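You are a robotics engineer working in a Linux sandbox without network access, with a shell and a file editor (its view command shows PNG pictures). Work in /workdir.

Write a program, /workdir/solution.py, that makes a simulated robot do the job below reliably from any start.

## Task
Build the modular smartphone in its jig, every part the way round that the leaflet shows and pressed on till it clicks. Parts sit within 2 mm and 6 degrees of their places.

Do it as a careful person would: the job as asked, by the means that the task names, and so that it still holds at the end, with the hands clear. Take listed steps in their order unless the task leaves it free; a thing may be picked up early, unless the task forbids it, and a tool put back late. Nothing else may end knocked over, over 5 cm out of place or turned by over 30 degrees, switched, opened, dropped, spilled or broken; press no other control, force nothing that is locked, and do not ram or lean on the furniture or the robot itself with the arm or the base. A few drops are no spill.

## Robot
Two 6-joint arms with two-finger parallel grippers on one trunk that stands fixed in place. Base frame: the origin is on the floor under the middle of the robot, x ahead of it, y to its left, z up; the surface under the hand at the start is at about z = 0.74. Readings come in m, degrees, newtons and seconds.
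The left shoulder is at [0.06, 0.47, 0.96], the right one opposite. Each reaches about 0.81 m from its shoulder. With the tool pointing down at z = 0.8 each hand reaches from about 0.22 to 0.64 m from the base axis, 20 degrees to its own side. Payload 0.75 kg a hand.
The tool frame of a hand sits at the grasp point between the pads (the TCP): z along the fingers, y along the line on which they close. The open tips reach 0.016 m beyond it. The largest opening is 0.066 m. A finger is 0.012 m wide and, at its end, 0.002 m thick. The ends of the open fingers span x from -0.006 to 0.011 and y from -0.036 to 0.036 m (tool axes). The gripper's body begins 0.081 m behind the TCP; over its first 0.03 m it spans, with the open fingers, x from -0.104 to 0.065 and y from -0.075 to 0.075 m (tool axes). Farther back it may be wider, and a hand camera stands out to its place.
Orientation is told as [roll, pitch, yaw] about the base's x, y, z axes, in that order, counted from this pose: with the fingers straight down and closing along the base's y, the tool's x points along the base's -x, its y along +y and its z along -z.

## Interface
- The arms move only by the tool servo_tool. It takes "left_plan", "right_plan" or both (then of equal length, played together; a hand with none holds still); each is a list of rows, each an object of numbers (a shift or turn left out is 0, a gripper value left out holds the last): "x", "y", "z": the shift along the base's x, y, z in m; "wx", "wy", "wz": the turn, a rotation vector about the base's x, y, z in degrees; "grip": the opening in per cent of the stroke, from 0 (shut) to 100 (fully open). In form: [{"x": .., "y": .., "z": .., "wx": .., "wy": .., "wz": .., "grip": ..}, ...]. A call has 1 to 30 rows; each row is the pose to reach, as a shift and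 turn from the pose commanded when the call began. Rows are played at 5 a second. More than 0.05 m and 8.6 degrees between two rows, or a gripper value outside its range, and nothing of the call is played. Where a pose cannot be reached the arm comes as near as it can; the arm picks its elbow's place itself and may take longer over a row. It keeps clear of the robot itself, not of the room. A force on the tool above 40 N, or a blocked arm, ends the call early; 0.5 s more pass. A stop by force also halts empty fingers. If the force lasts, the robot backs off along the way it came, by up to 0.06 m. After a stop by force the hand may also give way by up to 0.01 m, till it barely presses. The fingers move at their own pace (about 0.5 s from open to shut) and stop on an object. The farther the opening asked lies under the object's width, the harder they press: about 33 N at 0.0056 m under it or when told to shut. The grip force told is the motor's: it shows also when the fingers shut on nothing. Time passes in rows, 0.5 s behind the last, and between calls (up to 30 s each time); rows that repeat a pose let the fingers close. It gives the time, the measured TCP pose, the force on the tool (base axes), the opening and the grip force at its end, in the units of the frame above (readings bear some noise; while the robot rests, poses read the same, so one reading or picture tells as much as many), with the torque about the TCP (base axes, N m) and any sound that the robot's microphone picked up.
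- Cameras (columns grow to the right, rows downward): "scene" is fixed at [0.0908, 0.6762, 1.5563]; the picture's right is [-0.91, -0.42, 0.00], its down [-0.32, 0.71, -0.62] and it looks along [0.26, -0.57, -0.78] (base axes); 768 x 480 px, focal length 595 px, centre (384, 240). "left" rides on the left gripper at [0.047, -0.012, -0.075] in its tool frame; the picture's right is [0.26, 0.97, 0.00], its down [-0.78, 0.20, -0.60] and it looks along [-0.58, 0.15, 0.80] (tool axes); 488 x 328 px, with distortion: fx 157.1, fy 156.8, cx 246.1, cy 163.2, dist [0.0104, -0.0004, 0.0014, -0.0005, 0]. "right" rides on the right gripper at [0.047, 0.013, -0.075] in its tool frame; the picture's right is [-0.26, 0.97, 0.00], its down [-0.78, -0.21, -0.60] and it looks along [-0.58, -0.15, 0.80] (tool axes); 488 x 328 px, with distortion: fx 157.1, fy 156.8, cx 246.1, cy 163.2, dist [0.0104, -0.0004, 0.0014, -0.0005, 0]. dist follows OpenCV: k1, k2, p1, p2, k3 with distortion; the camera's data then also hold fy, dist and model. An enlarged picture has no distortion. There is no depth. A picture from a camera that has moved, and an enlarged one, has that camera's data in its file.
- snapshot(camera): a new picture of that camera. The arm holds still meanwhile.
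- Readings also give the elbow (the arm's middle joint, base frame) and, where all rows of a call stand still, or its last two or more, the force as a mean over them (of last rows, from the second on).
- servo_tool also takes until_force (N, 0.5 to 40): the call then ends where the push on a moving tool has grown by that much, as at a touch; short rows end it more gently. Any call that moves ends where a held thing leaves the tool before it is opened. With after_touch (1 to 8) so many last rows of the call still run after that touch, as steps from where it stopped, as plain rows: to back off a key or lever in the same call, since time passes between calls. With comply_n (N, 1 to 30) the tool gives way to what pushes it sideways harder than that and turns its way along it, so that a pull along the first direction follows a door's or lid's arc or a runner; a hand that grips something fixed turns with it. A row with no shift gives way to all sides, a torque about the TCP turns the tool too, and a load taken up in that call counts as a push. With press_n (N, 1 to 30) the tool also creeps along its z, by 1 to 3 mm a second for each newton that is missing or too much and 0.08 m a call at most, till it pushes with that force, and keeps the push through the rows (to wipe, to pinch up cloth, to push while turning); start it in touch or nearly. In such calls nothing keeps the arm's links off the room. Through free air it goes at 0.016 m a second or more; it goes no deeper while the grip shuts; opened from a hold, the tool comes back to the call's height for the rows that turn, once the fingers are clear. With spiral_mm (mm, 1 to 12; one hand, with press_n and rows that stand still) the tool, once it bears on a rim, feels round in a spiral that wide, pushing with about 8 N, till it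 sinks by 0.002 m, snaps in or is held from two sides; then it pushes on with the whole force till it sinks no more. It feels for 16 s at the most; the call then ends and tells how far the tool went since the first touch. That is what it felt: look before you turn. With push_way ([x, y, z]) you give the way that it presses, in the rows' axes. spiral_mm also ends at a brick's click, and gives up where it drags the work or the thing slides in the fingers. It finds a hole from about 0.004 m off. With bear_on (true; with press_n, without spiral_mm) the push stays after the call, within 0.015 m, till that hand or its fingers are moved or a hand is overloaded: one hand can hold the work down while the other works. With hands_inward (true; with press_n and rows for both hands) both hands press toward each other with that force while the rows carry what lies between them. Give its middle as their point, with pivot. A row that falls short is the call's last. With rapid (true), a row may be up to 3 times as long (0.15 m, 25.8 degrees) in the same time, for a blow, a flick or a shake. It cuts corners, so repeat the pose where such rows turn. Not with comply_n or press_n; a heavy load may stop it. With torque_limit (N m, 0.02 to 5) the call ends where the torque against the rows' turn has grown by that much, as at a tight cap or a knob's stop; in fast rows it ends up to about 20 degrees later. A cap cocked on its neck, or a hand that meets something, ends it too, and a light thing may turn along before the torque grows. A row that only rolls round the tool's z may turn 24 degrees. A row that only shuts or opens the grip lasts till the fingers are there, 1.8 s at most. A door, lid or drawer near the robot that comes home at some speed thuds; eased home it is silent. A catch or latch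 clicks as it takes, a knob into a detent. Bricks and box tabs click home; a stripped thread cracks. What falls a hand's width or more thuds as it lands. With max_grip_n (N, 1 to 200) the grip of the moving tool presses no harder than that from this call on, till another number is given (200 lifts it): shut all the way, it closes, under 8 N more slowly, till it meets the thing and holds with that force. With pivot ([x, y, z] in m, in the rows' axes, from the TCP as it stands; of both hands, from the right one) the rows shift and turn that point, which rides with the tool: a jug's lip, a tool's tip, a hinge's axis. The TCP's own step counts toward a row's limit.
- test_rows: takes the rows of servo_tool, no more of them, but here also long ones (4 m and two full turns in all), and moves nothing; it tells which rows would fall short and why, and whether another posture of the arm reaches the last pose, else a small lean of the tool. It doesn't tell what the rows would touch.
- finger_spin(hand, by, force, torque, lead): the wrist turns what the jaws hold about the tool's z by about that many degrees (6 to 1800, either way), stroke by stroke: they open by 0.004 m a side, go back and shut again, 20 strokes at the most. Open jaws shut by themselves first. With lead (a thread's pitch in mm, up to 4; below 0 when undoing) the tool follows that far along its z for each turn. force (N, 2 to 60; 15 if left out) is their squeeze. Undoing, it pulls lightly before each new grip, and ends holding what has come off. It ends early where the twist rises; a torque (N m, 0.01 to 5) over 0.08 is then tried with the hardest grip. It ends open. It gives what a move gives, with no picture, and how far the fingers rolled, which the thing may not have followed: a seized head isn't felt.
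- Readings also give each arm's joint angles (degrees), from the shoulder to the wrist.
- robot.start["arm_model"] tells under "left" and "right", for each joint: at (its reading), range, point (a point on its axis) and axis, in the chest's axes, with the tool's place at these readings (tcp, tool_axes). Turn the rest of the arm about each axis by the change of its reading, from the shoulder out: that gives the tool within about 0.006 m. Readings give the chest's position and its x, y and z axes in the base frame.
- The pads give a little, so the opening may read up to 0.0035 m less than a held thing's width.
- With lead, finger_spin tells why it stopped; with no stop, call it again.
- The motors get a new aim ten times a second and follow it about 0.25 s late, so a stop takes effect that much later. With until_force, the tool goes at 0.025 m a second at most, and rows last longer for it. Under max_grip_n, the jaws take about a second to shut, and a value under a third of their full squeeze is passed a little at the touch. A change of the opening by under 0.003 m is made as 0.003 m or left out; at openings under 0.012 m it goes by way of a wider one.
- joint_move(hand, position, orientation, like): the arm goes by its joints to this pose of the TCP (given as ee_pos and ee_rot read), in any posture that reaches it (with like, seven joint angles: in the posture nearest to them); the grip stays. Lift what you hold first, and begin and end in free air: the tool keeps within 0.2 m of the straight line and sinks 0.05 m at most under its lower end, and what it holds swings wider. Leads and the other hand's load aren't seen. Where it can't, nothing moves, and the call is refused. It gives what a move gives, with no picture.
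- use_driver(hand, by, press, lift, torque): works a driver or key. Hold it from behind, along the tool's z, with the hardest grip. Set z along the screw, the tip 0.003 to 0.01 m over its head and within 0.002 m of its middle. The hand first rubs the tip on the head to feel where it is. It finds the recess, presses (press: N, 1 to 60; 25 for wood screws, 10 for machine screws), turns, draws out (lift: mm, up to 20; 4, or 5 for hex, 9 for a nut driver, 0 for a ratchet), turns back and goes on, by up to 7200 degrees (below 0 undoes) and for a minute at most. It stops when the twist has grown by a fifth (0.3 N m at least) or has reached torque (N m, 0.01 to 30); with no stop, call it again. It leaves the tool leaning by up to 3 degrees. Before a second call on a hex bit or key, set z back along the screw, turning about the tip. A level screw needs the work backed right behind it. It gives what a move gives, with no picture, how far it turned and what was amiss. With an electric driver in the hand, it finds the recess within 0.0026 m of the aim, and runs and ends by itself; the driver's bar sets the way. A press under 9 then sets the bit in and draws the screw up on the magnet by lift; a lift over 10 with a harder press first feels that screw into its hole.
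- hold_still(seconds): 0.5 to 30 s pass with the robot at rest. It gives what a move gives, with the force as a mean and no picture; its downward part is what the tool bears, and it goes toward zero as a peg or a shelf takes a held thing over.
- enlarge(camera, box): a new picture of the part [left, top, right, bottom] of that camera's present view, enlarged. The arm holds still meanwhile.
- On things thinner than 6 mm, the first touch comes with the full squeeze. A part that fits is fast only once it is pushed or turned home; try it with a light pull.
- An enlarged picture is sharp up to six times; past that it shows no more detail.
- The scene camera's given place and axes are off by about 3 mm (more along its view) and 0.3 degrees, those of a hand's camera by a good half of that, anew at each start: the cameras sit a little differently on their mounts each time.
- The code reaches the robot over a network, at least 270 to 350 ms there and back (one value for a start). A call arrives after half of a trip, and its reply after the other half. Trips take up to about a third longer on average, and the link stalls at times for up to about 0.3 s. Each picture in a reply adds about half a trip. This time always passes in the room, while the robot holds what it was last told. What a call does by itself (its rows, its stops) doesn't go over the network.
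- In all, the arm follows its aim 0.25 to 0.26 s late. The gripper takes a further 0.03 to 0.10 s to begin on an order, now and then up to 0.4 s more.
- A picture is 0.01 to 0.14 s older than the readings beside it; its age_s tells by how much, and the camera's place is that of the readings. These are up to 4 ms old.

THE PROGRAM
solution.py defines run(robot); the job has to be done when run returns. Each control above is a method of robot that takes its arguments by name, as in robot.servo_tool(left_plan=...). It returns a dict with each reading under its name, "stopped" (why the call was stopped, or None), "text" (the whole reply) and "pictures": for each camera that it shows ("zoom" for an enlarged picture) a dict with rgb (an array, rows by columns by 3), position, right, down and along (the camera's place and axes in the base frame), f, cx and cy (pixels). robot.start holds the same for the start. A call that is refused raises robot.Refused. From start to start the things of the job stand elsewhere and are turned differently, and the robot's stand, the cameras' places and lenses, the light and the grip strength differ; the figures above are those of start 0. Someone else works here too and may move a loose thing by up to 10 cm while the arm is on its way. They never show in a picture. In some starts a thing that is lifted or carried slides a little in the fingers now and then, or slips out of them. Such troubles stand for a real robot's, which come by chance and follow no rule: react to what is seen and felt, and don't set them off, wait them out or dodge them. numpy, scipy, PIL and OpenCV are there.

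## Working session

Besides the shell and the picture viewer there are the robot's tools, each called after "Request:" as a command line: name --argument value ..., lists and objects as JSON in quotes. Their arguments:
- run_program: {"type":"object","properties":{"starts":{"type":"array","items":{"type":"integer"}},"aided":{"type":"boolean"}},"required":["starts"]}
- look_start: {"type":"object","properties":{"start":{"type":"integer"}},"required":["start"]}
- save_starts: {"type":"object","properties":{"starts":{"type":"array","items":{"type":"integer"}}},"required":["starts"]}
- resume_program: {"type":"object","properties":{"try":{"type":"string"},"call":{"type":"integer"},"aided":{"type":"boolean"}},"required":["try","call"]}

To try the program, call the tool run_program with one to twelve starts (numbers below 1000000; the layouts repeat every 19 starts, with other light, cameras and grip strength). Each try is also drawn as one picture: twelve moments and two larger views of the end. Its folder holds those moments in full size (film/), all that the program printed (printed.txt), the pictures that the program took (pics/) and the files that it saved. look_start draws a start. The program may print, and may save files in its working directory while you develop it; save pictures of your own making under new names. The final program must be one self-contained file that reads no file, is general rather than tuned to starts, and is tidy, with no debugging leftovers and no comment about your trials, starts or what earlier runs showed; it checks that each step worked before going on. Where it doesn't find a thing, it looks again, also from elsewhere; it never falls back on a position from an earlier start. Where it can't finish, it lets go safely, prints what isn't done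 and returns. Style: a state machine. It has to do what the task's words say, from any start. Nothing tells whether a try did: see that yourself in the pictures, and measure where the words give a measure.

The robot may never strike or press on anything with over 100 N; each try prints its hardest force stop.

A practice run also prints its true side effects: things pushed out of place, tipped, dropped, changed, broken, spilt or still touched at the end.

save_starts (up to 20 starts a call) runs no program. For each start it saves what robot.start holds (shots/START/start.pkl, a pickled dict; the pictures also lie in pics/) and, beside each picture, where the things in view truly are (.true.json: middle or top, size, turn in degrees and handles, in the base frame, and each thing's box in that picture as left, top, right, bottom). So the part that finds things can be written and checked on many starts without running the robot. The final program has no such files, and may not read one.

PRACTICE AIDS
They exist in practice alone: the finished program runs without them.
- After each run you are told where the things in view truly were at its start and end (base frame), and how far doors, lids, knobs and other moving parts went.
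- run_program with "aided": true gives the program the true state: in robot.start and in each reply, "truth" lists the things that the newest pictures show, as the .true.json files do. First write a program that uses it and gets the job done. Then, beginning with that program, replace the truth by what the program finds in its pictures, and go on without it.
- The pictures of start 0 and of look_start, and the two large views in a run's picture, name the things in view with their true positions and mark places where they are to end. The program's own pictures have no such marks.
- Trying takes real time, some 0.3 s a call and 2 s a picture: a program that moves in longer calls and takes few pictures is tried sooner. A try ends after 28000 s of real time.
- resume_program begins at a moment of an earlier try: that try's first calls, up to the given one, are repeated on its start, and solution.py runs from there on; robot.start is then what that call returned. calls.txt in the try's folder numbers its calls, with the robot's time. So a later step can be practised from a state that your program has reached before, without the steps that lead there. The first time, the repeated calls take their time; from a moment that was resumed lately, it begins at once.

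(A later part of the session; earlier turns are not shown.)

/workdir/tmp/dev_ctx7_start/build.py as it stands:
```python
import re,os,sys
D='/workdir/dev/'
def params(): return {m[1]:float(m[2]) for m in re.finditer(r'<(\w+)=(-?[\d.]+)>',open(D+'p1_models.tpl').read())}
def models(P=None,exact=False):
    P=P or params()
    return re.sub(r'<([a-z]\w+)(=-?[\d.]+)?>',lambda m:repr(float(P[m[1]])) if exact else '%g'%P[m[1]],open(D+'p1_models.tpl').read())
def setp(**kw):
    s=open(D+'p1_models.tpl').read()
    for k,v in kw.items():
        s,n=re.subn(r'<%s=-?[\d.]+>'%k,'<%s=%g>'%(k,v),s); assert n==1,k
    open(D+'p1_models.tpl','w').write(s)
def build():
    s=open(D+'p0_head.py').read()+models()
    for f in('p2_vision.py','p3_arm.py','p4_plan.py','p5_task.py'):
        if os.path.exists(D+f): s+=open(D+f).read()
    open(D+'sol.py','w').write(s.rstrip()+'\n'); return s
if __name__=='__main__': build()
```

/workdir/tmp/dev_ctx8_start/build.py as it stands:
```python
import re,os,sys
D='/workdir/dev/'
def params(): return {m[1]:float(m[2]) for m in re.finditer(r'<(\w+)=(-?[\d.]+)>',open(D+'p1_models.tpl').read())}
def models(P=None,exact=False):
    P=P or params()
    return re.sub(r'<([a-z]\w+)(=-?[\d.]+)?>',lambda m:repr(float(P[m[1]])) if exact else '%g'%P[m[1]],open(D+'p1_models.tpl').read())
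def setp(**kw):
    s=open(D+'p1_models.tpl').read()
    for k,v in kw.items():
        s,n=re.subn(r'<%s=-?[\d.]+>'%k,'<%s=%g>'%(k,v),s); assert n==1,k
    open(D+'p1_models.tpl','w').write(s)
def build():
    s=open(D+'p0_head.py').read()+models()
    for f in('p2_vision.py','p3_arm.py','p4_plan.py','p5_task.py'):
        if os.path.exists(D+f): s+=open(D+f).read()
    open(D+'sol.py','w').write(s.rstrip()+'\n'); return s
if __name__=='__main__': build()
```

```bash
cd /workdir; cat dev/p2_vision.py
```

```text
# ------------------------------------------------------------------ vision

SPACING = 4.0  # pixels between the points at which a model is compared with a picture


class Picture:
    """A picture without distortion, and the pose of the camera that took it."""

    def __init__(self, data):
        self.rgb = data["rgb"].astype(np.float32)
        self.size = np.array(self.rgb.shape[1::-1])
        self.f, self.centre = data["f"], np.array([data["cx"], data["cy"]]) - 0.5
        axes = Rotation.from_matrix(np.array([data["right"], data["down"], data["along"]]).T)
        self.pose = pose(1000 * np.array(data["position"]), axes.as_matrix())

    def moved(self, at):
        other = copy.copy(self)
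        other.pose = at
        return other

    def project(self, points):
        """The pixels of points, and their depths."""
        local = apply(inverse(self.pose), points)
        return self.centre + self.f * local[..., :2] / np.maximum(local[..., 2:], 1.0), local[..., 2]

    def rays(self, pixels):
        return np.c_[(pixels - self.centre) / self.f, np.ones(len(pixels))] @ self.pose[:3, :3].T

    def shows(self, points, margin=3):
        pixels, depth = self.project(points)
        return (depth > 15) & np.all((pixels > margin) & (pixels < self.size - 1 - margin), axis=-1)

    def colours(self, pixels):
        pixels = pixels.astype(np.float32)
        return cv2.remap(self.rgb, pixels[..., 0], pixels[..., 1], cv2.INTER_CUBIC, borderMode=cv2.BORDER_REPLICATE)


def enlarge(robot, camera, view, points):
    """An enlarged picture of the part of a camera's view that holds these points."""
    pixels = np.clip(view.project(points)[0], 0, view.size)
    low, high = pixels.min(0), pixels.max(0)
    size = view.size * np.clip(np.max((high - low) / view.size), 1 / 6, 0.99)
    corner = np.clip((low + high - size) / 2, 0.1, view.size - size - 0.1)
    reply = robot.enlarge(camera=camera, box=np.r_[corner, corner + size].tolist())
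    return Picture(reply["pictures"]["zoom"]).moved(view.pose)


def tone(colours):
    return np.log(np.maximum(colours, 0).astype(np.float32) + 30)


def unlike(first, second, lighting=0.6):
    """How different two tones are. That share of a difference in brightness is put down to the lighting."""
    change = first - second
    return np.linalg.norm(change - lighting * change.mean(-1, keepdims=True), axis=-1)


def ground_grid(middle, cells, grain):
    xs, ys = np.meshgrid(*[np.arange(-cells, cells + 1) * grain] * 2)
    return middle + np.dstack([xs, ys, 0 * xs])


class Cast:
    """What the models say a camera sees at some pixels."""

    def __init__(self, picture, pixels, bodies):
        count = len(pixels)
        self.depth, self.body = np.full(count, np.inf), np.full(count, -1)
        self.colour = np.tile(np.array(BENCH, float), (count, 1))
        self.shiny, self.vague = np.zeros(count, bool), np.zeros(count, bool)
        rays, (us, vs) = picture.rays(pixels), pixels.T.copy()
        for number, body in enumerate(bodies):
            to_camera = inverse(picture.pose) @ body.pose
            eye, local_rays = inverse(to_camera)[:3, 3], rays @ body.pose[:3, :3]
            for solid in body.solids:
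                corners = apply(to_camera, solid.corners)
                if corners[:, 2].max() < 1:
                    continue
                outline = picture.centre + picture.f * corners[:, :2] / np.maximum(corners[:, 2:], 0.01)
                low, high = outline.min(0), outline.max(0)
                near = np.flatnonzero((us >= low[0]) & (us <= high[0]) & (vs >= low[1]) & (vs <= high[1]))
                if len(near):
                    self.meet(solid, number, body.pose[2, :3], eye, local_rays[near], near)

    def meet(self, solid, number, up, eye, rays, near):
        slope = solid.planes[:, :3] @ rays.T + 1e-12
        reach = -(solid.planes[:, :3] @ eye + solid.planes[:, 3])[:, None] / slope
        entries = np.where(slope < 0, reach, -np.inf)
        enter, leave = entries.max(0), np.where(slope > 0, reach, np.inf).min(0)
        hit = (enter < leave) & (enter > 0) & (enter < self.depth[near])
        light = 0.7 + 0.3 * np.maximum(solid.planes[:, :3] @ up, 0)
        index = near[hit]
        self.depth[index], self.body[index] = enter[hit], number
        self.colour[index] = solid.colour * light[entries[:, hit].argmax(0), None]
        self.shiny[index], self.vague[index] = solid.shiny, solid.vague


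class Edges:
    """Points on the visible edges of some bodies, with the change of colour across each."""

    def __init__(self, picture, bodies, others):
        starts, ends, owner = [], [], []
        for number, body in enumerate(bodies):
            for solid in body.solids:
                if not solid.vague:
                    corners = apply(body.pose, solid.corners)
                    starts.append(corners[solid.edges[:, 0]])
                    ends.append(corners[solid.edges[:, 1]])
                    owner.append(np.full(len(solid.edges), number))
        starts, ends, owner = np.vstack(starts), np.vstack(ends), np.concatenate(owner)
        depth = np.maximum(picture.project((starts + ends) / 2)[1], 80)
        lengths = np.linalg.norm(ends - starts, axis=1) * picture.f / depth / SPACING
        counts = (lengths + np.arange(len(lengths)) * 0.618 % 1).astype(int)
        edge = np.repeat(np.arange(len(counts)), counts)
        share = (np.arange(len(edge)) - (np.cumsum(counts) - counts)[edge] + 0.5) / counts[edge]
        points = starts[edge] + share[:, None] * (ends - starts)[edge]
        inside = picture.shows(points)
        edge, share, points = edge[inside], share[inside], points[inside]
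        pixels, depth = picture.project(points)
        along = unit(picture.project(points + 0.1 * unit((ends - starts)[edge]))[0] - pixels)
        normals = along[:, ::-1] * (1, -1)
        seen = Cast(picture, np.vstack([pixels + step * normals for step in (0, -1.2, 1.2)]), bodies + others)
        colour, body = seen.colour.reshape(3, -1, 3), seen.body.reshape(3, -1)
        contrast = colour[2] - colour[1]
        shiny = seen.shiny.reshape(3, -1)[1:]
        outline = body[1] != body[2]
        marked = np.linalg.norm(contrast, axis=1) > np.where(outline, 0.24, 0.36) * (colour[1:].mean((0, 2)) + 40)
        keep = ((seen.depth[:len(points)] > depth - 0.08) & ~seen.vague.reshape(3, -1).any(0)
                & (marked | outline & shiny.any(0)) & np.any(body[1:] == owner[edge], axis=0))
        self.either_way = (shiny.any(0) & (np.where(shiny[..., None], 999, colour[1:]).min((0, 2)) > 65))[keep]
        self.points, self.normals, self.contrast = points[keep], normals[keep], unit(contrast[keep])
        self.owner, self.edge, self.share = owner[edge][keep], edge[keep], share[keep]
        self.blur = np.maximum(0.25 * picture.f / depth[keep], 1.0)

    def find(self, picture, points, reach):
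        """How far along its normal the picture shows each point's edge, and how clearly (0 to 1)."""
        steps = np.arange(-np.ceil(reach) - 2, np.ceil(reach) + 2.1)
        lines = picture.project(points)[0][:, None] + steps[:, None] * self.normals[:, None]
        along = self.normals[:, None, ::-1] * (1, -1)
        profile = sum(picture.colours(lines + k * along) for k in (-1, 0, 1)) / 3
        change = (profile[:, 2:] - profile[:, :-2]) / (profile.mean((1, 2), keepdims=True) + 40)
        total = np.linalg.norm(change, axis=2)
        wanted = np.einsum("nsc,nc->ns", change, self.contrast)
        score = np.where(self.either_way[:, None], 0.7 * total, wanted - 0.4 * np.sqrt(np.maximum(total ** 2 - wanted ** 2, 0)))
        before, middle, after = score[:, :-2], score[:, 1:-1], score[:, 2:]
        clear = np.where((middle > before) & (middle >= after), np.clip((middle - 0.04) / 0.16, 0, 1), 0)
        best = np.argmax(clear * np.sqrt(np.abs(middle)) * np.exp(-(steps[2:-2] / reach) ** 2), axis=1)
        rows = np.arange(len(best))
        a, b, c = before[rows, best], middle[rows, best], after[rows, best]
        return steps[2:-2][best] + np.clip((c - a) / (2 * (2 * b - a - c) + 1e-9), -0.5, 0.5), clear[rows, best]

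    def slopes(self, picture, points, frame):
        """The motion of each point along its normal, in pixels, per mm and degree that frame moves."""
        local = apply(inverse(picture.pose), points)
        gradient = np.c_[self.normals, -np.sum(self.normals * local[:, :2], axis=1) / local[:, 2]] * picture.f / local[:, 2:]
        gradient = gradient @ picture.pose[:3, :3].T @ frame[:3, :3]
        return np.c_[gradient, np.radians(np.cross(apply(inverse(frame), points), gradient))]


class Fit:
    """Moves bodies as one till their edges lie on those of a picture.

    The others stay and only hide things. doubt is how far the bodies may be off along and about the
    axes of frame, after the motion start. The outcome is the motion in the base frame, and the share
    of the edges that were found, in all (score) and for each body (found).
    """

    def __init__(self, picture, bodies, others, frame, doubt, reaches, start=np.eye(4)):
        self.motion, self.score, self.found = start, 0.0, {}
        frame, prior, step = from_vector(to_vector(start @ frame)), np.diag(1 / np.square(doubt)), np.zeros(6)
        for reach in reaches:
            drawn = self.motion
            edges = Edges(picture, [body.moved(drawn @ body.pose) for body in bodies], others)
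            if len(edges.points) < 15:
                return
            for _ in range(3):
                points = apply(self.motion @ inverse(drawn), edges.points)
                offsets, clarity = edges.find(picture, points, reach)
                slopes = edges.slopes(picture, points, frame @ from_vector(step))
                change, trust = np.zeros(6), min(1.0, 50 / len(offsets))
                for width in (reach, 0.6 * reach, 0.4 * reach, 0.3 * reach):
                    weights = trust * clarity / (1 + ((offsets - slopes @ change) / width) ** 2) ** 2
                    information = slopes.T @ (weights[:, None] * slopes) + prior
                    change = np.linalg.solve(information, slopes.T @ (weights * offsets) - prior @ step)
                step = step + change
                self.motion = frame @ from_vector(step) @ inverse(frame) @ start
        good = clarity * (np.abs(offsets - slopes @ change) < edges.blur)
        self.score = good.mean()
        self.found = {body.name: good[edges.owner == k].mean() for k, body in enumerate(bodies) if np.sum(edges.owner == k) >= 15}


def outlines(image, valid):
    """The colour gradients of a top view, levelled so that weak and strong edges count alike."""
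    smooth = cv2.GaussianBlur(tone(image), (0, 0), 1.0)
    gradient = np.dstack([cv2.Sobel(smooth, cv2.CV_32F, *way, scale=0.125) for way in ((1, 0), (0, 1))])
    gradient /= np.sqrt(np.sum(gradient ** 2, axis=2, keepdims=True) + 0.06 ** 2)
    return gradient * cv2.erode(valid.astype(np.uint8), np.ones((5, 5)))[..., None]


def search(picture, bodies, hiding, middle, span, yaws, grain, count=1):
    """Slides and turns bodies about middle, over a top view of the picture with grain mm to the
    pixel. Returns the motions to the best few places."""
    corners = np.vstack([body.corners() for body in bodies])
    half = int(np.linalg.norm(corners[:, :2] - middle[:2], axis=1).max() / grain) + 5
    slide = int(span / grain)
    ground = ground_grid(middle, half + slide, grain)
    pixels, valid = picture.project(ground)[0], picture.shows(ground, 1)
    if hiding:
        valid[valid] = Cast(picture, pixels[valid], hiding).body < 0
    fine = grain * picture.f / picture.project(middle)[1]
    soft = copy.copy(picture)
    soft.rgb = cv2.GaussianBlur(picture.rgb, (0, 0), max(0.3, 0.35 * fine))
    view = outlines(soft.colours(pixels), valid)
    patch = picture.project(ground_grid(middle, half, grain))[0].reshape(-1, 2)
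    shape, matches, model, drawn_at = (2 * half + 1,) * 2, [], None, None
    for yaw in yaws:
        turn = pose(middle) @ flat(0, 0, 0, yaw) @ pose(-middle)
        if model is None or abs(yaw - drawn_at) > 20:
            drawn = Cast(picture, patch, [body.moved(turn @ body.pose) for body in bodies])
            model, drawn_at = drawn.colour.reshape(*shape, 3).astype(np.float32), yaw
        turned = cv2.warpAffine(model, cv2.getRotationMatrix2D((half, half), drawn_at - yaw, 1), shape, borderValue=BENCH)
        template = outlines(turned, np.ones(shape, bool))
        match = sum(cv2.matchTemplate(view[..., k:k + 3], template[..., k:k + 3], cv2.TM_CCORR) for k in (0, 3))
        matches.append(match / np.sum(template ** 2))
    best, which, hits = np.max(matches, axis=0), np.argmax(matches, axis=0), []
    for _ in range(count):
        u, v = cv2.minMaxLoc(best)[3]
        hits.append(pose(middle) @ flat((u - slide) * grain, (v - slide) * grain, 0, yaws[which[v, u]]) @ pose(-middle))
        cv2.circle(best, (u, v), max(3, half // 2), -1, -1)
    return hits


def match(picture, bodies, others, frame, doubt, span, turn):
    """Fits bodies near where they are thought to be. A fit that reaches farther, or starts from where a
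    search within span mm and turn degrees finds them, is taken only if it is clearly better."""
    best, wide = (Fit(picture, bodies, others, frame, doubt, reaches) for reaches in ((4, 3, 2), (16, 8, 4, 2)))
    if wide.score > best.score + 0.04:
        best = wide
    if best.score < 0.7:
        middle = bodies[0].pose[:3, 3]
        grain = max(np.hypot(*SIZES[bodies[0].name][:2]) / 120, picture.project(middle)[1] / picture.f, 0.3)
        start, = search(picture, bodies, [], middle, span, np.arange(-turn, turn + 1, 4), grain)
        found = Fit(picture, bodies, others, frame, doubt, (12, 6, 3, 2), start)
        if found.score > best.score + 0.08:
            best = found
    return best


def surface(points, bodies, side):
    """The height of some bodies over each point, seen from above (side 1) or from below (-1)."""
    eye = points.mean(0) + side * 1e5 * UP
    camera = Picture(dict(rgb=np.zeros((1, 1, 3)), f=1e5, cx=0, cy=0, position=eye / 1000, right=(1, 0, 0), down=(0, -side, 0), along=-side * UP))
    return eye[2] - side * Cast(camera, camera.project(points)[0], bodies).depth


def at_rest(part, eye, others, share=1.0):
    """Moves a part along the line of sight and lets it lean, so that it rests on what is under that share of it."""
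    middle, ray, heading = part.middle, part.middle - eye, flat(0, 0, 0, yaw_of(part.footing))
    level = part.moved(heading @ lying(part.name, part.face))
    halves = np.abs(part.face @ SIZES[part.name])[:2] * share / 2 - 0.4
    grid = apply(heading, list(itertools.product(*[np.linspace(-half, half, 2 + int(2 * half)) for half in halves], [0])))
    under = surface(grid, [level], -1)
    grid, under = grid[np.isfinite(under)], under[np.isfinite(under)]
    for _ in range(2):
        lifts = np.maximum(surface(grid + middle, others, 1), TABLE) - under
        planes = ConvexHull(np.vstack([grid + lifts[:, None] * UP, (0, 0, 0)])).equations
        plane = max(planes[planes[:, 2] > 0.05], key=lambda plane: plane[3] / plane[2])
        middle = middle + ray * ((level.middle[2] - plane[3]) / plane[2] - middle[2]) / ray[2]
    lean = Rotation.align_vectors([plane[:3]], [UP])[0].as_matrix()
    return part.moved(pose(middle, lean) @ pose(-level.middle) @ level.pose)


def resting_doubt(part):
    """How far a part that rests on something may be off; the more it leans, the less sure is its lean."""
    lean = 0.7 + 0.3 * tilt_of(part.footing)
    return 4, 4, 0.7 + 0.1 * lean, lean, lean, 6


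def evidence(picture, part, others):
    """How much better a picture agrees with the models if a part is among them. Its outline counts, its details
    unless the other things have an edge there too, and its colours. A part in full view gets about 1.5."""
    edges, (length, width, _) = Edges(picture, [part], others), SIZES[part.name]
    if len(edges.points) < 15:
        return -1.0
    scale = picture.f / picture.project(part.middle)[1]
    step, detail = SPACING / scale, edges.edge >= len(part.solids[0].edges)
    offsets, clarity = edges.find(picture, edges.points, max(2, 0.375 * scale))
    votes = np.minimum(3 * clarity, 1) * (np.abs(offsets) < 1.5 * edges.blur) - 0.5
    across = picture.project(edges.points)[0] + np.linspace(-scale, scale, 5)[:, None, None] * edges.normals
    known = np.ptp(Cast(picture, across.reshape(-1, 2), others).colour.reshape(5, -1, 3), axis=0).max(1) > 15
    outline = np.sum(votes[~detail]) / max(np.sum(~detail), 1)
    details = np.sum(votes[detail & ~(known & (votes > 0))]) / max(np.sum(detail), 20 / step)
    pixels = np.dstack(np.meshgrid(*[np.arange(2.0, size, SPACING) for size in picture.size]))
    view, pixels = tone(picture.colours(pixels)).reshape(-1, 3), pixels.reshape(-1, 2)
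    drawn, bare = Cast(picture, pixels, [part] + others), Cast(picture, pixels, others)
    view -= np.median(view - tone(drawn.colour), axis=0)
    misfit = unlike(view, tone(drawn.colour), np.where(drawn.shiny, 0.85, 0.6)[:, None])[drawn.body == 0]
    gains = np.clip(4 * (unlike(view, tone(bare.colour))[drawn.body == 0] - misfit), -1, 1)
    return outline + 2 * details + 1.4 * np.sum(gains) * step ** 2 / (length * width) - 2 * np.sum(np.minimum(misfit, 0.4)) / max(len(misfit), 1)


def odd_places(picture, name, bodies, middle, span, count):
    """The places around middle at which a picture has edges that the known things lack, or a part's colours."""
    grain, size = 0.5, min(np.hypot(*SIZES[name][:2]), 40)
    ground = ground_grid(middle, int(span / grain), grain)
    pixels = picture.project(ground)[0]
    drawn = Cast(picture, pixels.reshape(-1, 2), bodies)
    model = tone(drawn.colour.reshape(ground.shape))
    view = cv2.morphologyEx(tone(picture.colours(pixels)), cv2.MORPH_OPEN, np.ones((5, 5)))
    view = cv2.GaussianBlur(view - np.median(view - model, axis=(0, 1)), (0, 0), 1)
    plain = cv2.morphologyEx(model, cv2.MORPH_GRADIENT, np.ones((7, 7))).max(2) < 0.05
    edged = np.clip(np.linalg.norm(cv2.morphologyEx(view, cv2.MORPH_GRADIENT, np.ones((3, 3))), axis=2) / 0.15 - 0.3, 0, 1)
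    tinted = np.clip(4 * (unlike(view, model) - np.min([unlike(view, tone(solid.colour)) for solid in SHAPES[name][:2]], axis=0)), -0.5, 1)
    odd = edged * plain * (1 + np.minimum(tinted, 0)) + np.maximum(tinted, 0) * (0.3 + 0.7 * plain)
    odd = cv2.GaussianBlur((odd * picture.shows(ground) * ~drawn.vague.reshape(odd.shape)).astype(np.float32), (0, 0), 0.3 * size / grain)
    for _ in range(count):
        _, top, _, (u, v) = cv2.minMaxLoc(odd)
        if top > 0.04:
            ray, = picture.rays(pixels[v, u:u + 1])
            depth = min(drawn.depth.reshape(odd.shape)[v, u], (TABLE - picture.pose[2, 3]) / ray[2])
            yield picture.pose[:3, 3] + ray * (depth - 4)
        cv2.circle(odd, (u, v), int(max(0.7 * size, 10) / grain), -1, -1)


def sightings(picture, name, place, hand, others):
    """Fits a part near a place, on each of its faces and each way round, and then turns the best
    one over within its outline. Returns the evidence and the part for each."""
    def fitted(part, stages):
        for reaches in stages:
            part = at_rest(part, picture.pose[:3, 3], others)
            part.pose = Fit(picture, [part], hand + others, pose(part.middle), resting_doubt(part), reaches).motion @ part.pose
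        return evidence(picture, part, hand + others), part

    half, middle, seen = np.linalg.norm(SIZES[name]) / 2, pose(SIZES[name][2] / 2 * UP), []
    for face, first in itertools.product([face for face in FACES if abs(face[2] @ SIZES[name]) < 45], range(0, 360, 90)):
        part = Body(name, pose(place, face) @ inverse(middle))
        motion, = search(picture, [part], hand, place, 6 + 0.7 * half, range(first, first + 90, 10), max(0.3, half / 45))
        seen.append(fitted(part.moved(motion @ part.pose), ((24, 12, 6), (8, 4), (4, 2))))
    _, best = max(seen, key=lambda sighting: sighting[0])
    return seen + [fitted(best.moved(best.pose @ middle @ pose(turn=about(axis, 180)) @ inverse(middle)), ((8, 4), (4, 2))) for axis in "xyz"]
```

```bash
cd /workdir; cat dev/p3_arm.py
```

```text
# -------------------------------------------------------------------- arms

UPPER_ARM, FOREARM, HAND = 305.9, 300.0, 199.7
STROKE = 66.0
TOUCH = 3.0  # N that tell that a hand bears on something
SHOULDER = np.eye(6)[1]
# For each joint, in degrees: how far its aim has to lead before it overcomes its friction,
# and how far it strays from move to move.
STICKING = np.array([0.22, 0.25, 0.4, 0.03, 0.03, 0.3])
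STRAYING = np.array([0.12, 0.12, 0.2, 0.13, 0.22, 0.15])
STIFFNESS = np.radians([43, 265, 227, 78, 37, 10])  # N m to the degree
WEIGHTS = np.array([9.1, 4.7, 2.3])  # N at the elbow, the wrist and the tool that make the arm sag
# The outermost points of a hand with open fingers, from the middle between its fingertips.
HAND_POINTS = np.array([(x, side * y, z) for side in (-1, 0, 1) for x, y, z in (
    (-104, 20, -108), (-85, 20, -106), (-66, 20, -104), (-28, 72, -95), (20, 72, -95), (60, 15, -91), (39, 20, -76),
    (-20, 58, -68), (19, 58, -75), (-18, 52, -50), (15, 54, -50))], float)


class Trouble(Exception):
    """A step didn't work."""


class Arm:
    """One arm with its hand and camera.

    tip is the true pose of the middle between the fingertips' ends. It is reckoned from the readings,
    the joints' offsets that were learnt from pictures, and what the last picture left over.
    """

    def __init__(self, robot, side):
        self.robot, self.side = robot, side
        start = robot.start
        self.shoulder = 1000 * (start["chest position"] + np.array(start["arm_model"][side]["point"][1]) @ start["chest axes"])
        self.offsets, self.shift, self.turn = np.zeros(6), np.eye(4), np.eye(4)
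        self.displacement, self.doubt = np.zeros(3), np.diag([1.5, 1.5, 1.5, 3, 3, 3, 5, 5, 5]) ** 2
        self.held, self.oriented = None, False
        self.clicks, self.pops = 0, []  # how often a catch was heard to take, and where the hand was when one let go
        self.keep_off = 20.0  # from the robot and the leaflet
        self.relax()
        self.tip_in_tool = pose((TIP_X, 0, TIP_Z))
        self.read(start)
        self.first_view = Picture(start["pictures"][side])
        self.mount = inverse(self.forward(self.joints)) @ self.first_view.pose

    def forward(self, joints):
        """The tool's pose for these angles: waist, shoulder, elbow, roll, pitch and twist."""
        upper = about("ZY", joints[:2])
        fore = upper @ about("y", joints[2])
        hand = fore @ about("ZYZ", joints[3:])
        return pose(self.shoulder + UPPER_ARM * upper[:, 2] + FOREARM * fore[:, 2] + HAND * hand[:, 2], hand)

    def backward(self, tool):
        """The angles for a pose of the tool, or for each of a list of poses."""
        x, y, z = (tool[..., :3, 3] - HAND * tool[..., :3, 2] - self.shoulder).T
        elbow = np.arccos(np.clip((x * x + y * y + z * z - UPPER_ARM ** 2 - FOREARM ** 2) / (2 * UPPER_ARM * FOREARM), -1, 1))
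        lift = np.arctan2(np.hypot(x, y), z) - np.arctan2(FOREARM * np.sin(elbow), UPPER_ARM + FOREARM * np.cos(elbow))
        waist = np.arctan2(y, x)
        xs, ys, zs = (about("zy", -np.degrees([waist, lift + elbow]).T) @ tool[..., :3, :3]).T
        return np.degrees([waist, lift, elbow, np.arctan2(zs[1], zs[0]), np.arccos(zs[2]), np.arctan2(ys[2], -xs[2])]).T

    def true_tool(self, joints):
        return self.shift @ self.forward(joints + self.offsets) @ self.turn

    def joints_for(self, tip):
        return self.backward(inverse(self.shift) @ tip @ inverse(self.turn @ self.tip_in_tool)) - self.offsets

    @property
    def tip(self):
        return self.tip_at(self.joints)

    @property
    def view(self):
        return self.first_view.moved(self.true_tool(self.joints) @ self.mount)

    def bodies(self):
        """The fingers, and what they hold."""
        tool = self.true_tool(self.joints)
        return fingers(tool, self.opening) + ([self.held.moved(self.tip @ self.held.pose)] if self.held else [])

    def photo(self, points):
        return enlarge(self.robot, self.side, self.view, points)

    def learn(self, tool, doubt):
        """Takes in where a picture shows the tool to be, with that doubt along and about the base's axes."""
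        def miss(errors):
            return difference(pose(errors[6:]) @ self.forward(self.joints + errors[:6]), tool)
        errors = before = np.r_[self.offsets, self.displacement]
        for _ in range(3):
            slopes = np.transpose([miss(errors + step) - miss(errors - step) for step in 0.5 * np.eye(9)])
            gain = self.doubt @ slopes.T @ np.linalg.inv(slopes @ self.doubt @ slopes.T + np.diag(doubt) ** 2)
            errors = before - gain @ (miss(errors) + slopes @ (before - errors))
        self.doubt = self.doubt - gain @ slopes @ self.doubt + 0.001 * np.eye(9)
        self.offsets, self.displacement, self.oriented = errors[:6], errors[6:], True
        model = self.forward(self.joints + self.offsets)
        self.shift, self.turn = pose((tool - model)[:3, 3]), pose(turn=model[:3, :3].T @ tool[:3, :3])

    def calibrate(self):
        """Finds the open fingertips in the camera's picture."""
        tool = self.true_tool(self.joints)
        picture = self.photo(apply(tool, [(x, y, TIP_Z) for x in (-12, 12) for y in (-42, 42)]))
        starts = [tool @ pose((x, y, 0)) @ inverse(tool) for x in (0, -3, 3) for y in (0, -3, 3)]
        fits = [Fit(picture, self.bodies(), [], self.tip, (3, 3, 3, 0.05, 0.05, 0.05), (20, 12, 6, 3, 2), start) for start in starts]
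        fit = max(fits, key=lambda fit: fit.score)
        if fit.score > 0.68:
            self.mount = inverse(fit.motion @ tool) @ picture.pose
        return fit.score > 0.68

    def tip_at(self, joints):
        return self.true_tool(joints) @ self.tip_in_tool

    def miss(self, tip):
        return difference(self.tip, tip)

    def levers(self, joints):
        """How the fingertips move along and about the base's axes for a degree of each joint."""
        return np.transpose([difference(self.tip_at(joints + step), self.tip_at(joints - step)) for step in 0.5 * np.eye(6)])

    def leaning(self, force):
        """How far the joints' aims have to lead for the fingertips to push down with this force."""
        return -np.degrees(force * self.levers(self.joints)[2]) / 1000 / STIFFNESS

    def command_for(self, joints):
        """The pose to be commanded for the sagging arm to rest at these angles."""
        def energy(angles):
            tool = self.forward(angles)
            return WEIGHTS @ (UPPER_ARM * np.cos(np.radians(angles[1])), tool[2, 3] - HAND * tool[2, 2], tool[2, 3]) / 1000
        torques = np.degrees([energy(joints + step) - energy(joints - step) for step in 0.5 * np.eye(6)])
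        return self.forward(joints + torques / STIFFNESS)

    def sticking(self, joints):
        """The shoulder sticks the more, the farther the arm reaches out."""
        return self.friction + SHOULDER * np.linalg.norm((self.forward(joints)[:3, 3] - self.shoulder)[:2]) / 1000

    def read(self, reply):
        side = self.side
        turn = about("xyz", reply[side + "_ee_rot"]) @ np.diag([-1.0, 1.0, -1.0])
        self.joints = self.backward(pose(1000 * np.array(reply[side + "_ee_pos"]), turn))
        self.force = np.array(reply.get(side + "_mean force", reply[side + "_wrist_force"]))
        self.opening = 1000 * reply[side + "_grip_width"]
        self.squeezing = reply[side + "_grasp_force"] > 3 and self.opening > 2
        heard = "".join(line for line in reply["text"].splitlines() if line.startswith("heard"))
        self.clicks += heard.count("snap") + heard.count("click")
        self.pops += [self.tip[:3, 3]] * heard.count("pop")

    def play(self, aims, opening=None):
        """Leads the joints' aim through these angles, a row for each, or more where the step is long."""
        played = [self.joints + self.lead]
        for joints in aims:
            step = np.linalg.norm(difference(self.forward(joints), self.forward(played[-1])).reshape(2, 3), axis=1)
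            played += list(np.linspace(played[-1], joints, 2 + int(np.max(step / (40, 7))))[1:])
        grip = {} if opening is None else {"grip": float(np.clip(100 * opening / STROKE, 0, 100))}
        for first in range(0, len(played) - 1, 30):
            start, *tools = [self.command_for(joints) for joints in played[first:first + 31]]
            steps = [(difference(tool, start) / (1000, 1000, 1000, 1, 1, 1)).round(6).tolist() for tool in tools]
            rows = [dict(zip(("x", "y", "z", "wx", "wy", "wz"), step), **grip) for step in steps]
            reply = self.robot.servo_tool(**{self.side + "_plan": rows})
            self.read(reply)
            self.keep_off += 5 * ("robot's body" in reply["text"])
            if reply["stopped"] or "out of reach" in reply["text"]:
                self.relax()
                raise Trouble(reply["stopped"] or "the arm falls short")
        self.lead = played[-1] - self.joints

    def relax(self):
        """Forgets what was learnt about the joints' aims and friction."""
        self.lead, self.friction = np.zeros(6), STICKING.copy()
        self.unsure = np.array([np.diag([1.0, 0.4 * band]) ** 2 for band in STICKING])

    def follow(self, path, ways, opening=None):
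        """Moves through these angles in free air. Each joint is led by its friction in the way that it
        goes, and is left at rest in the end. Where the joints stop tells about their aims and friction."""
        travelled = np.abs(path[-1] - self.joints).max()
        aims = [joints + way * self.sticking(joints) for joints, way in zip([self.joints, *path], [ways[0], *ways])]
        self.play(aims + aims[-1:] * 2 + [path[-1]], opening)
        self.unsure += np.diag([0.03 + min(0.03 * travelled, 0.7), 0.01]) ** 2
        slopes = np.c_[np.ones(6), ways[-1]]
        spread = np.einsum("jab,jb->ja", self.unsure, slopes)
        noise = STRAYING ** 2 + ((1 - np.abs(ways[-1])) * 2 * self.friction) ** 2
        gain = spread / (np.sum(spread * slopes, axis=1) + noise)[:, None]
        self.unsure -= gain[:, :, None] * spread[:, None, :]
        self.friction = np.clip(self.friction + gain[:, 1] * self.lead, 0, 3 * STICKING)
        self.lead = self.lead * (1 - gain[:, 0])

    def lowest(self, tip):
        """The height of the lowest point of the hand at that pose, or of what it holds."""
        return apply(tip, np.vstack([HAND_POINTS, self.held.corners() if self.held else np.zeros(3)]))[:, 2].min()

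    def line(self, start, end):
        """Joint angles close together between these two. The wrist keeps over a straight line,
        and rises where the turning hand would dip."""
        first, last = self.forward(start), self.forward(end)
        heights = [self.lowest(self.tip_at(joints)) for joints in (start, end)]
        path = [start]
        for share in np.linspace(0, 1, 31)[1:]:
            blend = first + share * (last - first)
            tool = pose(blend[:3, 3] - HAND * blend[:3, 2] + HAND * unit(blend[:3, 2]), np.c_[blend[:3, :2], unit(blend[:3, 2])])
            joints = np.r_[self.backward(tool)[:5], start[5] + share * (end[5] - start[5])]
            dip = np.interp(share, (0, 1), heights) - self.lowest(self.tip_at(joints))
            path.append(self.backward(raised(self.forward(joints), max(dip, 0))))

    def travel(self, *tips, opening=None):
        """Goes through these poses on straight lines."""
        path, ways = [self.joints], []
        for tip in tips:
            line = self.line(path[-1], self.joints_for(tip))
            tools = [self.forward(joints) for joints in line]
            steps = np.array([difference(a, b) for a, b in zip(tools, tools[1:])]).reshape(-1, 2, 3)
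            rows = np.r_[0, np.cumsum((np.linalg.norm(steps, axis=2) / (20, 6)).max(1))]
            marks = np.linspace(0, rows[-1], int(rows[-1]) + 2)
            leg = np.transpose([np.interp(marks, rows, angles) for angles in line.T])
            path += list(leg[1:])
            ways += list(np.clip(np.diff(leg, axis=0) / 0.08, -1, 1))
        self.follow(path[1:], ways, opening)

    def nearest(self, tip, slack):
        """The joint angles for a short move. Waist, elbow and twist stick, so they stay where they
        are nearly right, and the wrist makes up for it."""
        joints = self.joints_for(tip)
        free = np.abs(joints - self.joints) >= slack * np.array([0.25, 0, 0.6, 0, 0, 0.5])
        joints = np.where(free, joints, self.joints)
        weights = np.array([1, 1, 1, 0.05, 0.05, 0.3])
        wanted = weights * difference(tip, self.tip_at(joints))
        joints[free] += np.linalg.lstsq(weights[:, None] * self.levers(joints)[:, free], wanted, rcond=None)[0]
        return joints

    def step(self, tip, slack=1.0):
        """A short, slow move."""
        joints = self.nearest(tip, slack)
        rows = 1 + int(np.linalg.norm(self.miss(tip)[:3]) / 2.5)
        self.follow(np.linspace(self.joints, joints, rows + 1)[1:], [np.clip((joints - self.joints) / 0.08, -1, 1)] * rows)

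    def settle(self, tip, tolerance, touch=0.0):
        """Short moves till the fingertips are within tolerance of that pose: sideways, upright and in degrees.
        It will also do if they bear on something up to touch mm above it."""
        for attempt in range(20):
            miss, allowed = self.miss(tip), np.array(tolerance)[[0, 0, 1, 2, 2, 2]] * (1 + attempt / 15)
            if np.all(np.abs(miss) <= allowed):
                return
            if self.force[2] > 5 and 0 < miss[2] < touch and np.all(np.abs(np.delete(miss / allowed, 2)) < 2):
                return self.relax()
            if self.force[2] > 8 and attempt:
                break
            self.step(tip)
        self.relax()
        raise Trouble("the hand doesn't come to its place")

    def land(self, tip, slack):
        """Sinks from a little above, by the shoulder alone, till the fingertips or what they hold bear at
        about that pose. Tells whether they do."""
        joints = self.nearest(tip, slack)
        sticking, poised = self.sticking(joints), np.where(SHOULDER, self.joints, joints)
        aims = [poised + np.clip((joints - self.joints) / 0.08, -1, 1) * sticking * (1 - SHOULDER)] * 2 + [poised + SHOULDER * sticking]
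        for beyond in (2, 4.5, 7):
            end = joints + SHOULDER * (sticking + self.leaning(2.5) - beyond / self.levers(joints)[2, 1])
            self.play(aims + list(np.linspace(aims[-1], end, 6)[1:]) + [end] * 2)
            if self.force[2] > TOUCH or self.miss(tip)[2] < -2:
                break
            aims = [end]
        return self.force[2] > TOUCH

    def landings(self, target, slack, tries):
        """Lands at the pose that target() gives, and as long as the caller asks for more, lifts and lands
        again, aiming off by what the landings missed so far."""
        missed = np.zeros(3)
        for attempt in range(tries):
            aim = pose(-missed / (attempt + 2)) @ target()
            self.land(aim, slack)
            missed[:2] += np.clip(self.miss(aim)[:2], -2, 2)
            yield attempt
            self.step(raised(target(), max(self.miss(target())[2], 0) + 4))

    def bears_at(self, height):
        """A picture tells least well how far off the held part is. Corrects that by the height at which it is
        known to bear, and tells whether it was about there."""
        part = self.bodies()[-1].pose
        ray, below = part[:3, 3] - self.view.pose[:3, 3], height - part[2, 3]
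        self.held.pose = inverse(self.tip) @ pose(0.6 * np.clip(below, -2.5, 2.5) * ray / ray[2]) @ part
        return abs(below) < 2

    def press(self, forces):
        """Pushes down with one force after the other till something clicks or the fingertips slide, and eases off."""
        joints, start, clicks, lean = self.joints, self.tip, self.clicks, self.leaning(1.0)
        poised = joints + SHOULDER * self.sticking(joints)
        for low, high in zip([4, *forces], forces):
            self.play([poised + force * lean for force in [*np.linspace(low, high, 4), high, high]])
            if self.clicks > clicks or self.force[2] > 31 or np.hypot(*self.miss(start)[:2]) > 1.8:
                break
        self.play([poised + share * high * lean for share in (0.6, 0.3, 0)] + [self.joints] * 2)

    def ease_off(self):
        self.play([self.joints] * 2)

    def grip(self, opening):
        self.play([self.joints + self.lead] * 3, opening)
```

```bash
cd /workdir; cat dev/p4_plan.py; python dev/build.py; awk '/^class Solid|^def box|^class Model|^MODELS|^PARTS/ {print NR": "$0}' dev/sol.py
```

```text
# ---------------------------------------------------------------- planning

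CARRY = 790.0  # the height at which the fingertips, or what they hold, cross the bench
CLEAR = 270.0  # and how far they then stay ahead of the robot

# The leaflet's order, with each part's seat in the frame.
SEATS = {name: (*POCKETS[name], 0) for name in ("battery", "logic board", "silver camera", "gold camera", "earpiece", "red camera")}
SEATS["chip shield"] = (-45, -17, 3)
SEATS.update({name: (*POCKETS[name], 0) for name in ("vibration module", "headphone module", "socket board", "card reader", "speaker")})
SEATS.update({"flex strip": (9.5, 3.8, 4), "back shell": (0, 0, 0.4), "lens bezel": (-52, 22, 11.5)})

RESTING_HEIGHT = 1.2  # a part lies that far above its seat till it is pressed

# Where the fingertips take hold of a part, how they are turned, the width that they close on,
# and a cost for holds that are less sure.
HOLDS = {name: [((0, 0, 2.2 if name == "battery" else 1.0 if SIZES[name][2] < 4 else 1.6), turn, SIZES[name][across], 0)
                for turn, across in ((0, 1), (90, 0))] for name in SEATS}
HOLDS.update({"socket board": [((0, 0, 1.0), 0, 28, 0), ((0, -8.5, 1.0), 90, 14, 3)],
              "flex strip": [((0, 0, 2.6), 0, 7.1, 0), ((0, 0, 3.2), 90, 22, 3)],
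              "back shell": [((6, 0, 16), turn, 33.4, 0) for turn in range(0, 180, 30)]})
SPARES = {15: 0.0, 9: 0.2, 6: 0.6, 4: 1.4}  # how much wider than a part the fingers may open to take it, and at what cost
# Where a part is pressed.
PRESS_POINTS = {name: (0, 0, SHAPES[name][-1].corners[:, 2].max()) for name in SEATS}
PRESS_POINTS.update({"flex strip": (0, 0, 5.2), "back shell": (6, 0, 22)})

TILTS = np.arange(-48, 49, 4)
RELAY_COST = 2.5
ROBOT = Body("robot", np.eye(4), [block(0, 0, 362, 1300, 800, 842, BLACK, vague=True),
                                  *[disc(60, y, 160, 842, 1000, BLACK, vague=True) for y in (-470, 470)]])
KEEP_OUT = Body("robot", np.eye(4), [block(0, 0, 362, 1300, TABLE, 842, BLACK), *ROBOT.solids[1:]])


def leaning_tip(point, turn, tilt, shift):
    """A pose of the fingertips, tilted about the line on which they close. Their lower corner is at the
    height of point, and their middle is moved by shift so that this corner comes nearer to it."""
    lift = TIP_WIDTH / 2 * abs(np.sin(np.radians(tilt)))
    return pose(point, about("z", turn) @ FINGERS_DOWN) @ pose((np.sign(tilt) * shift, 0, -lift), about("y", tilt))


def crowding(tips, openings, obstacles):
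    """A cost for how near the fingers come to other things, at each of these poses and openings."""
    outline = np.array([(x * (5 + 0.25 * up), side * (out + 0.45 * up), -up, 1)
                        for x in (-1, 0, 1) for side in (-1, 1) for out, up in ((0.1, 0), (2, 0), (2, 2), (2, 5), (2, 12))])
    points = outline + openings[:, None, None] / 2 * np.sign(outline) * (0, 1, 0, 0)
    near = [body for body in obstacles if distance(tips[0, :3, 3], [body]) < 70]
    return 0.4 * np.maximum(1 - distance((points @ tips.transpose(0, 2, 1))[..., :3], near).min(1), 0) ** 2


def hand_at(tips):
    return HAND_POINTS @ tips[..., :3, :3].swapaxes(-1, -2) + tips[..., None, :3, 3]


def headroom(tips, obstacles):
    """A cost for how near the body of a leaning hand comes to the bench and the things on it."""
    hand = hand_at(tips)
    room = hand[..., 2] - TABLE
    low = room < 45
    if low.any():
        room[low] = np.minimum(room[low], distance(hand[low], obstacles))
    return np.where(room.min(-1) > 8, (np.maximum(16 - room.min(-1), 0) / 3) ** 2, np.inf)


def lying_holds(part):
    """Holds for a part that isn't upright, in the axes of its footing: across the middle or near an end."""
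    stands = lying(part.name, part.face)
    core = apply(stands, SHAPES[part.name][part.name == "flex strip"].corners)
    middle, size, whole = (core.min(0) + core.max(0)) / 2, np.ptp(core, axis=0), np.ptp(part.moved(stands).corners(), axis=0)
    middle[2] = max(whole[2] - 7, 1.2)
    return [(middle + end * max(size[1 - across] / 2 - 4, 0) * np.eye(3)[1 - across], turn, size[across], 0.3 * abs(end))
            for turn, across in ((0, 1), (90, 0)) for end in (-1, 0, 1) if whole[across] < min(size[across] + 4, STROKE - 4)]


class Grips:
    """The ways to hold a part: the poses of the fingertips in the part's axes, and the widths that they close on.
    A hand that leans toward its camera's side sees the bench at a slant, so a fallen part is rather taken otherwise."""

    def __init__(self, part):
        base, holds = (np.eye(4), HOLDS[part.name]) if part.upright else (inverse(lying(part.name, part.face)), lying_holds(part))
        ways = [(base @ leaning_tip(point, turn + half, tilt, min(abs(tilt) / 6, 2.5)), width,
                 cost + max(width + 9 - STROKE, 0) + 4 * (tilt < -20 and not part.upright))
                for point, turn, width, cost in holds for half in (0, 180) for tilt in TILTS]
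        if not ways:
            raise Trouble("the part can't be taken as it lies")
        self.poses, self.widths, self.costs = map(np.array, zip(*ways))


def strain(arm, tips, jig):
    """How awkward each of these poses of the fingertips is for an arm; infinite where it is out of reach.
    The hand keeps away from the robot, its camera most of all, and from the leaflet, which leans back beyond the work."""
    _, lift, elbow, roll, pitch, twist = arm.joints_for(tips).T
    raised_elbow = arm.joints_for(raised(tips, 40))[:, 2]
    tilt = np.degrees(np.arccos(np.clip(-tips[:, 2, 2], -1, 1)))
    slant = np.degrees(np.arccos(-tips[:, 2, :3] @ unit(arm.tip_in_tool[:3, 3] - arm.mount[:3, 3])))
    hand = hand_at(tips)
    leaflet = np.maximum(jig[0, 3] + 95, tips[:, :1, 3] + 45) + 0.5 * (hand[..., 2] - TABLE) - hand[..., 0]
    room = np.minimum(distance(hand, [KEEP_OUT]) - 15 * (HAND_POINTS[:, 0] < -80), leaflet).min(1)
    cost = (tilt / 18) ** 2 + (slant / 70) ** 2 + (twist / 400) ** 2 + (np.maximum(arm.keep_off - room, 0) / 6) ** 2
    cost += np.maximum(34 - elbow, 0) / 12 + (np.maximum(lift - 74, 0) / 2.5) ** 2
    within = (lift < 78) & (elbow > 22) & (raised_elbow > 18) & (pitch > 12) & (pitch < 120) & (np.abs(roll) < 100) & (np.abs(twist) < 165)
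    return np.where(within, cost, np.inf)


def easiest(arms, tips, jig, extra=0.0):
    """The arm and the pose that are least awkward, with an extra cost for each pose."""
    costs = np.array([strain(arm, tips, jig) for arm in arms]) + extra
    if not np.isfinite(costs.min()):
        raise Trouble("out of reach")
    arm, way = np.unravel_index(costs.argmin(), costs.shape)
    return arms[arm], tips[way]


def viewpoints(arms, point, height, turns=(0,)):
    """Poses of the fingertips that point at a place from that far, upright or leaning toward a shoulder."""
    tips = []
    for arm, turn, tilt in itertools.product(arms, turns, range(0, 51, 5)):
        lean = Rotation.from_rotvec(tilt * unit(np.cross(UP, arm.shoulder - point)), degrees=True).as_matrix()
        tips.append(pose(point, lean @ about("z", turn) @ FINGERS_DOWN) @ pose((0, 0, -height)))
    return np.array(tips)


def pressing_pose(name, seat, others, arms, jig):
    """The arm and the pose for pressing a part with the shut fingers. The push has to go through the part's
    middle, so fingers that lean bear on it with their lower corner. Upright ones keep it level."""
    ways = list(itertools.product(range(0, 360, 30), TILTS))
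    tips = seat @ np.array([leaning_tip(PRESS_POINTS[name], turn, tilt, TIP_WIDTH / 2 * np.cos(np.radians(tilt))) for turn, tilt in ways])
    arm, tip = easiest(arms, tips, jig, 2 * crowding(tips, np.zeros(len(tips)), others) + [1.0 * (tilt != 0) for _, tilt in ways])
    return arm, raised(tip, RESTING_HEIGHT)


def resting_places(part, others, arms, front):
    """Level poses for a part with free room around: on a board, on its pad, or on the table between the other
    things and its front edge. Those that are nearest to both shoulders are taken, and those nearest to the part."""
    boards = [body for body in others if body.name in BOARDS]
    length, width, _ = SIZES[part.name]
    corners = np.vstack([body.corners() for body in [part, *others]])[:, :2]
    nearest = front + max(length, width, 50) / 2
    outline = ConvexHull(np.vstack([corners, corners * (0, 1) + (nearest - 10, 0)]))
    grid = np.array(list(itertools.product(*map(np.arange, (nearest, outline.min_bound[1]), outline.max_bound, (6, 10)))))
    grid = grid[(grid @ outline.equations[:, :2].T + outline.equations[:, 2]).max(1) < -9]
    outer = np.array([(x * length, y * width, 0) for x in np.linspace(-0.5, 0.5, 9) for y in (-0.5, 0, 0.5)])
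    feet = (0.7 * outer + (3, 0, 0) * np.sign(outer) if length < 90 and part.upright else outer + 9 * np.sign(outer)) - UP
    places = []
    for level in (TABLE, TABLE + BOARD_TOP, TABLE + POST_TOP):
        higher = [Body(body.name, body.pose, [solid]) for body in others for solid in body.solids[:None if body in boards else 2]
                  if apply(body.pose, solid.corners)[:, 2].max() > level + 1]
        spots = np.c_[grid, np.full(len(grid), level)]
        spots = spots[(distance(spots, higher) > min(length, width) / 2 + 11) & ((level == TABLE) | (distance(spots - UP, boards) < 0))]
        orders = [np.argsort(np.max([np.linalg.norm(spots - end, axis=1) for end in ends], axis=0))[:120]
                  for ends in ([arm.shoulder for arm in arms], [part.pose[:3, 3]])]
        for yaw, order in itertools.product(yaw_of(boards[-1].pose) + np.arange(0, 360, 30), orders):
            turn, at = about("z", yaw), spots[order, None]
            free = distance(at + outer @ turn.T, higher).min(1) > 11
            free &= (level == TABLE) | (distance(at + feet @ turn.T, boards).max(1) < 0)
            places += [pose(spot, turn) for spot in at[free, 0][:30:10]]
    if not places:
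        raise Trouble("there is no free place")
    return np.array(places)


def leanings(part):
    """The poses in which a part that isn't upright may be let go: standing on one edge, and nearer to upright than
    it lies now. From upside down that is on its side at least; from its side it has to lean so far that it tips over."""
    poses = []
    for way, lean in itertools.product([(1, 0, 0), (-1, 0, 0), (0, 1, 0), (0, -1, 0)], range(0, 91 if part.face is FACES[1] else 41, 5)):
        edge = way * SIZES[part.name] / 2
        leaning = pose(edge, Rotation.from_rotvec(lean * np.cross(UP, way), degrees=True).as_matrix()) @ pose(-edge)
        poses.append(raised(leaning, -part.moved(leaning).corners()[:, 2].min()))
    return np.array(poses)


def rightings(part, grips, places, others, arms, jig):
    """For each arm and each grip: the cost and the pose of the best way to turn a part toward upright on one of these places."""
    poses = leanings(part)
    costs, goals = np.full((len(arms), len(grips.poses)), np.inf), np.zeros((len(arms), len(grips.poses), 4, 4))
    for way, (grip, width) in enumerate(zip(grips.poses, grips.widths)):
        tips = poses @ grip
        drops = np.maximum(0.5 + np.abs(tips[:, 2, :2]) @ (TIP_WIDTH / 2, width / 2 + 2) - tips[:, 2, 3], 0)
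        tips[:, 2, 3] += TABLE + drops
        falls = np.array([tilt_of(leaning) for leaning in poses]) / 3 + drops / 2
        total = falls + headroom(tips, []) + (np.degrees(np.arccos(np.clip(-tips[:, 2, 2], -1, 1))) / 18) ** 2
        if np.isfinite(total.min()):
            best = total.argmin()
            ends = places @ raised(poses[best], drops[best])
            cost = np.array([strain(arm, ends @ grip, jig) for arm in arms]) + headroom(ends @ grip, others)
            costs[:, way], goals[:, way] = cost.min(1) + falls[best], ends[cost.argmin(1)]
    return costs, goals


class Route:
    """How a part gets from where it lies toward its seat: the arm, the grip, and where it is set down. A part that
    isn't upright is turned first. If no one grip suits both ends, the part is set down in between and taken anew."""

    def __init__(self, part, seat, others, arms, jig, front):
        grips = Grips(part)
        parts = [body for body in others if body.name in SEATS]

        def costs(at):
            return np.array([strain(arm, at @ grips.poses, jig) for arm in arms]) + headroom(at @ grips.poses, others)

        opened = np.array([crowding(part.pose @ grips.poses, grips.widths + spare - 1, others) + cost for spare, cost in SPARES.items()])
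        taking = costs(part.pose) + opened.min(0) + grips.costs
        if part.upright:
            ending = costs(seat) + crowding(seat @ grips.poses, grips.widths + 4, parts) + grips.costs
            self.purpose, goals = "seat", seat
        else:
            ending, goals = rightings(part, grips, resting_places(part, others, arms, front), others, arms, jig)
            self.purpose, ending = "turn", ending + grips.costs
        total = taking + ending
        self.cost = total.min()
        if not self.cost < taking.min() + ending.min() + RELAY_COST:
            for place in resting_places(part, others, arms, front) @ lying(part.name, part.face):
                resting = costs(place)
                cost = (taking + resting).min() + (resting + ending).min() + RELAY_COST
                if cost < self.cost:
                    self.purpose, goals, self.cost, total = "rest", place, cost, taking + resting
        if not np.isfinite(self.cost):
            raise Trouble("out of reach")
        arm, way = np.unravel_index(total.argmin(), total.shape)
        self.arm, self.grip, self.width = arms[arm], grips.poses[way], grips.widths[way]
        self.goal = goals[arm, way] if self.purpose == "turn" else goals
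        self.spare = list(SPARES)[opened[:, way].argmin()]
91: class Solid:
```

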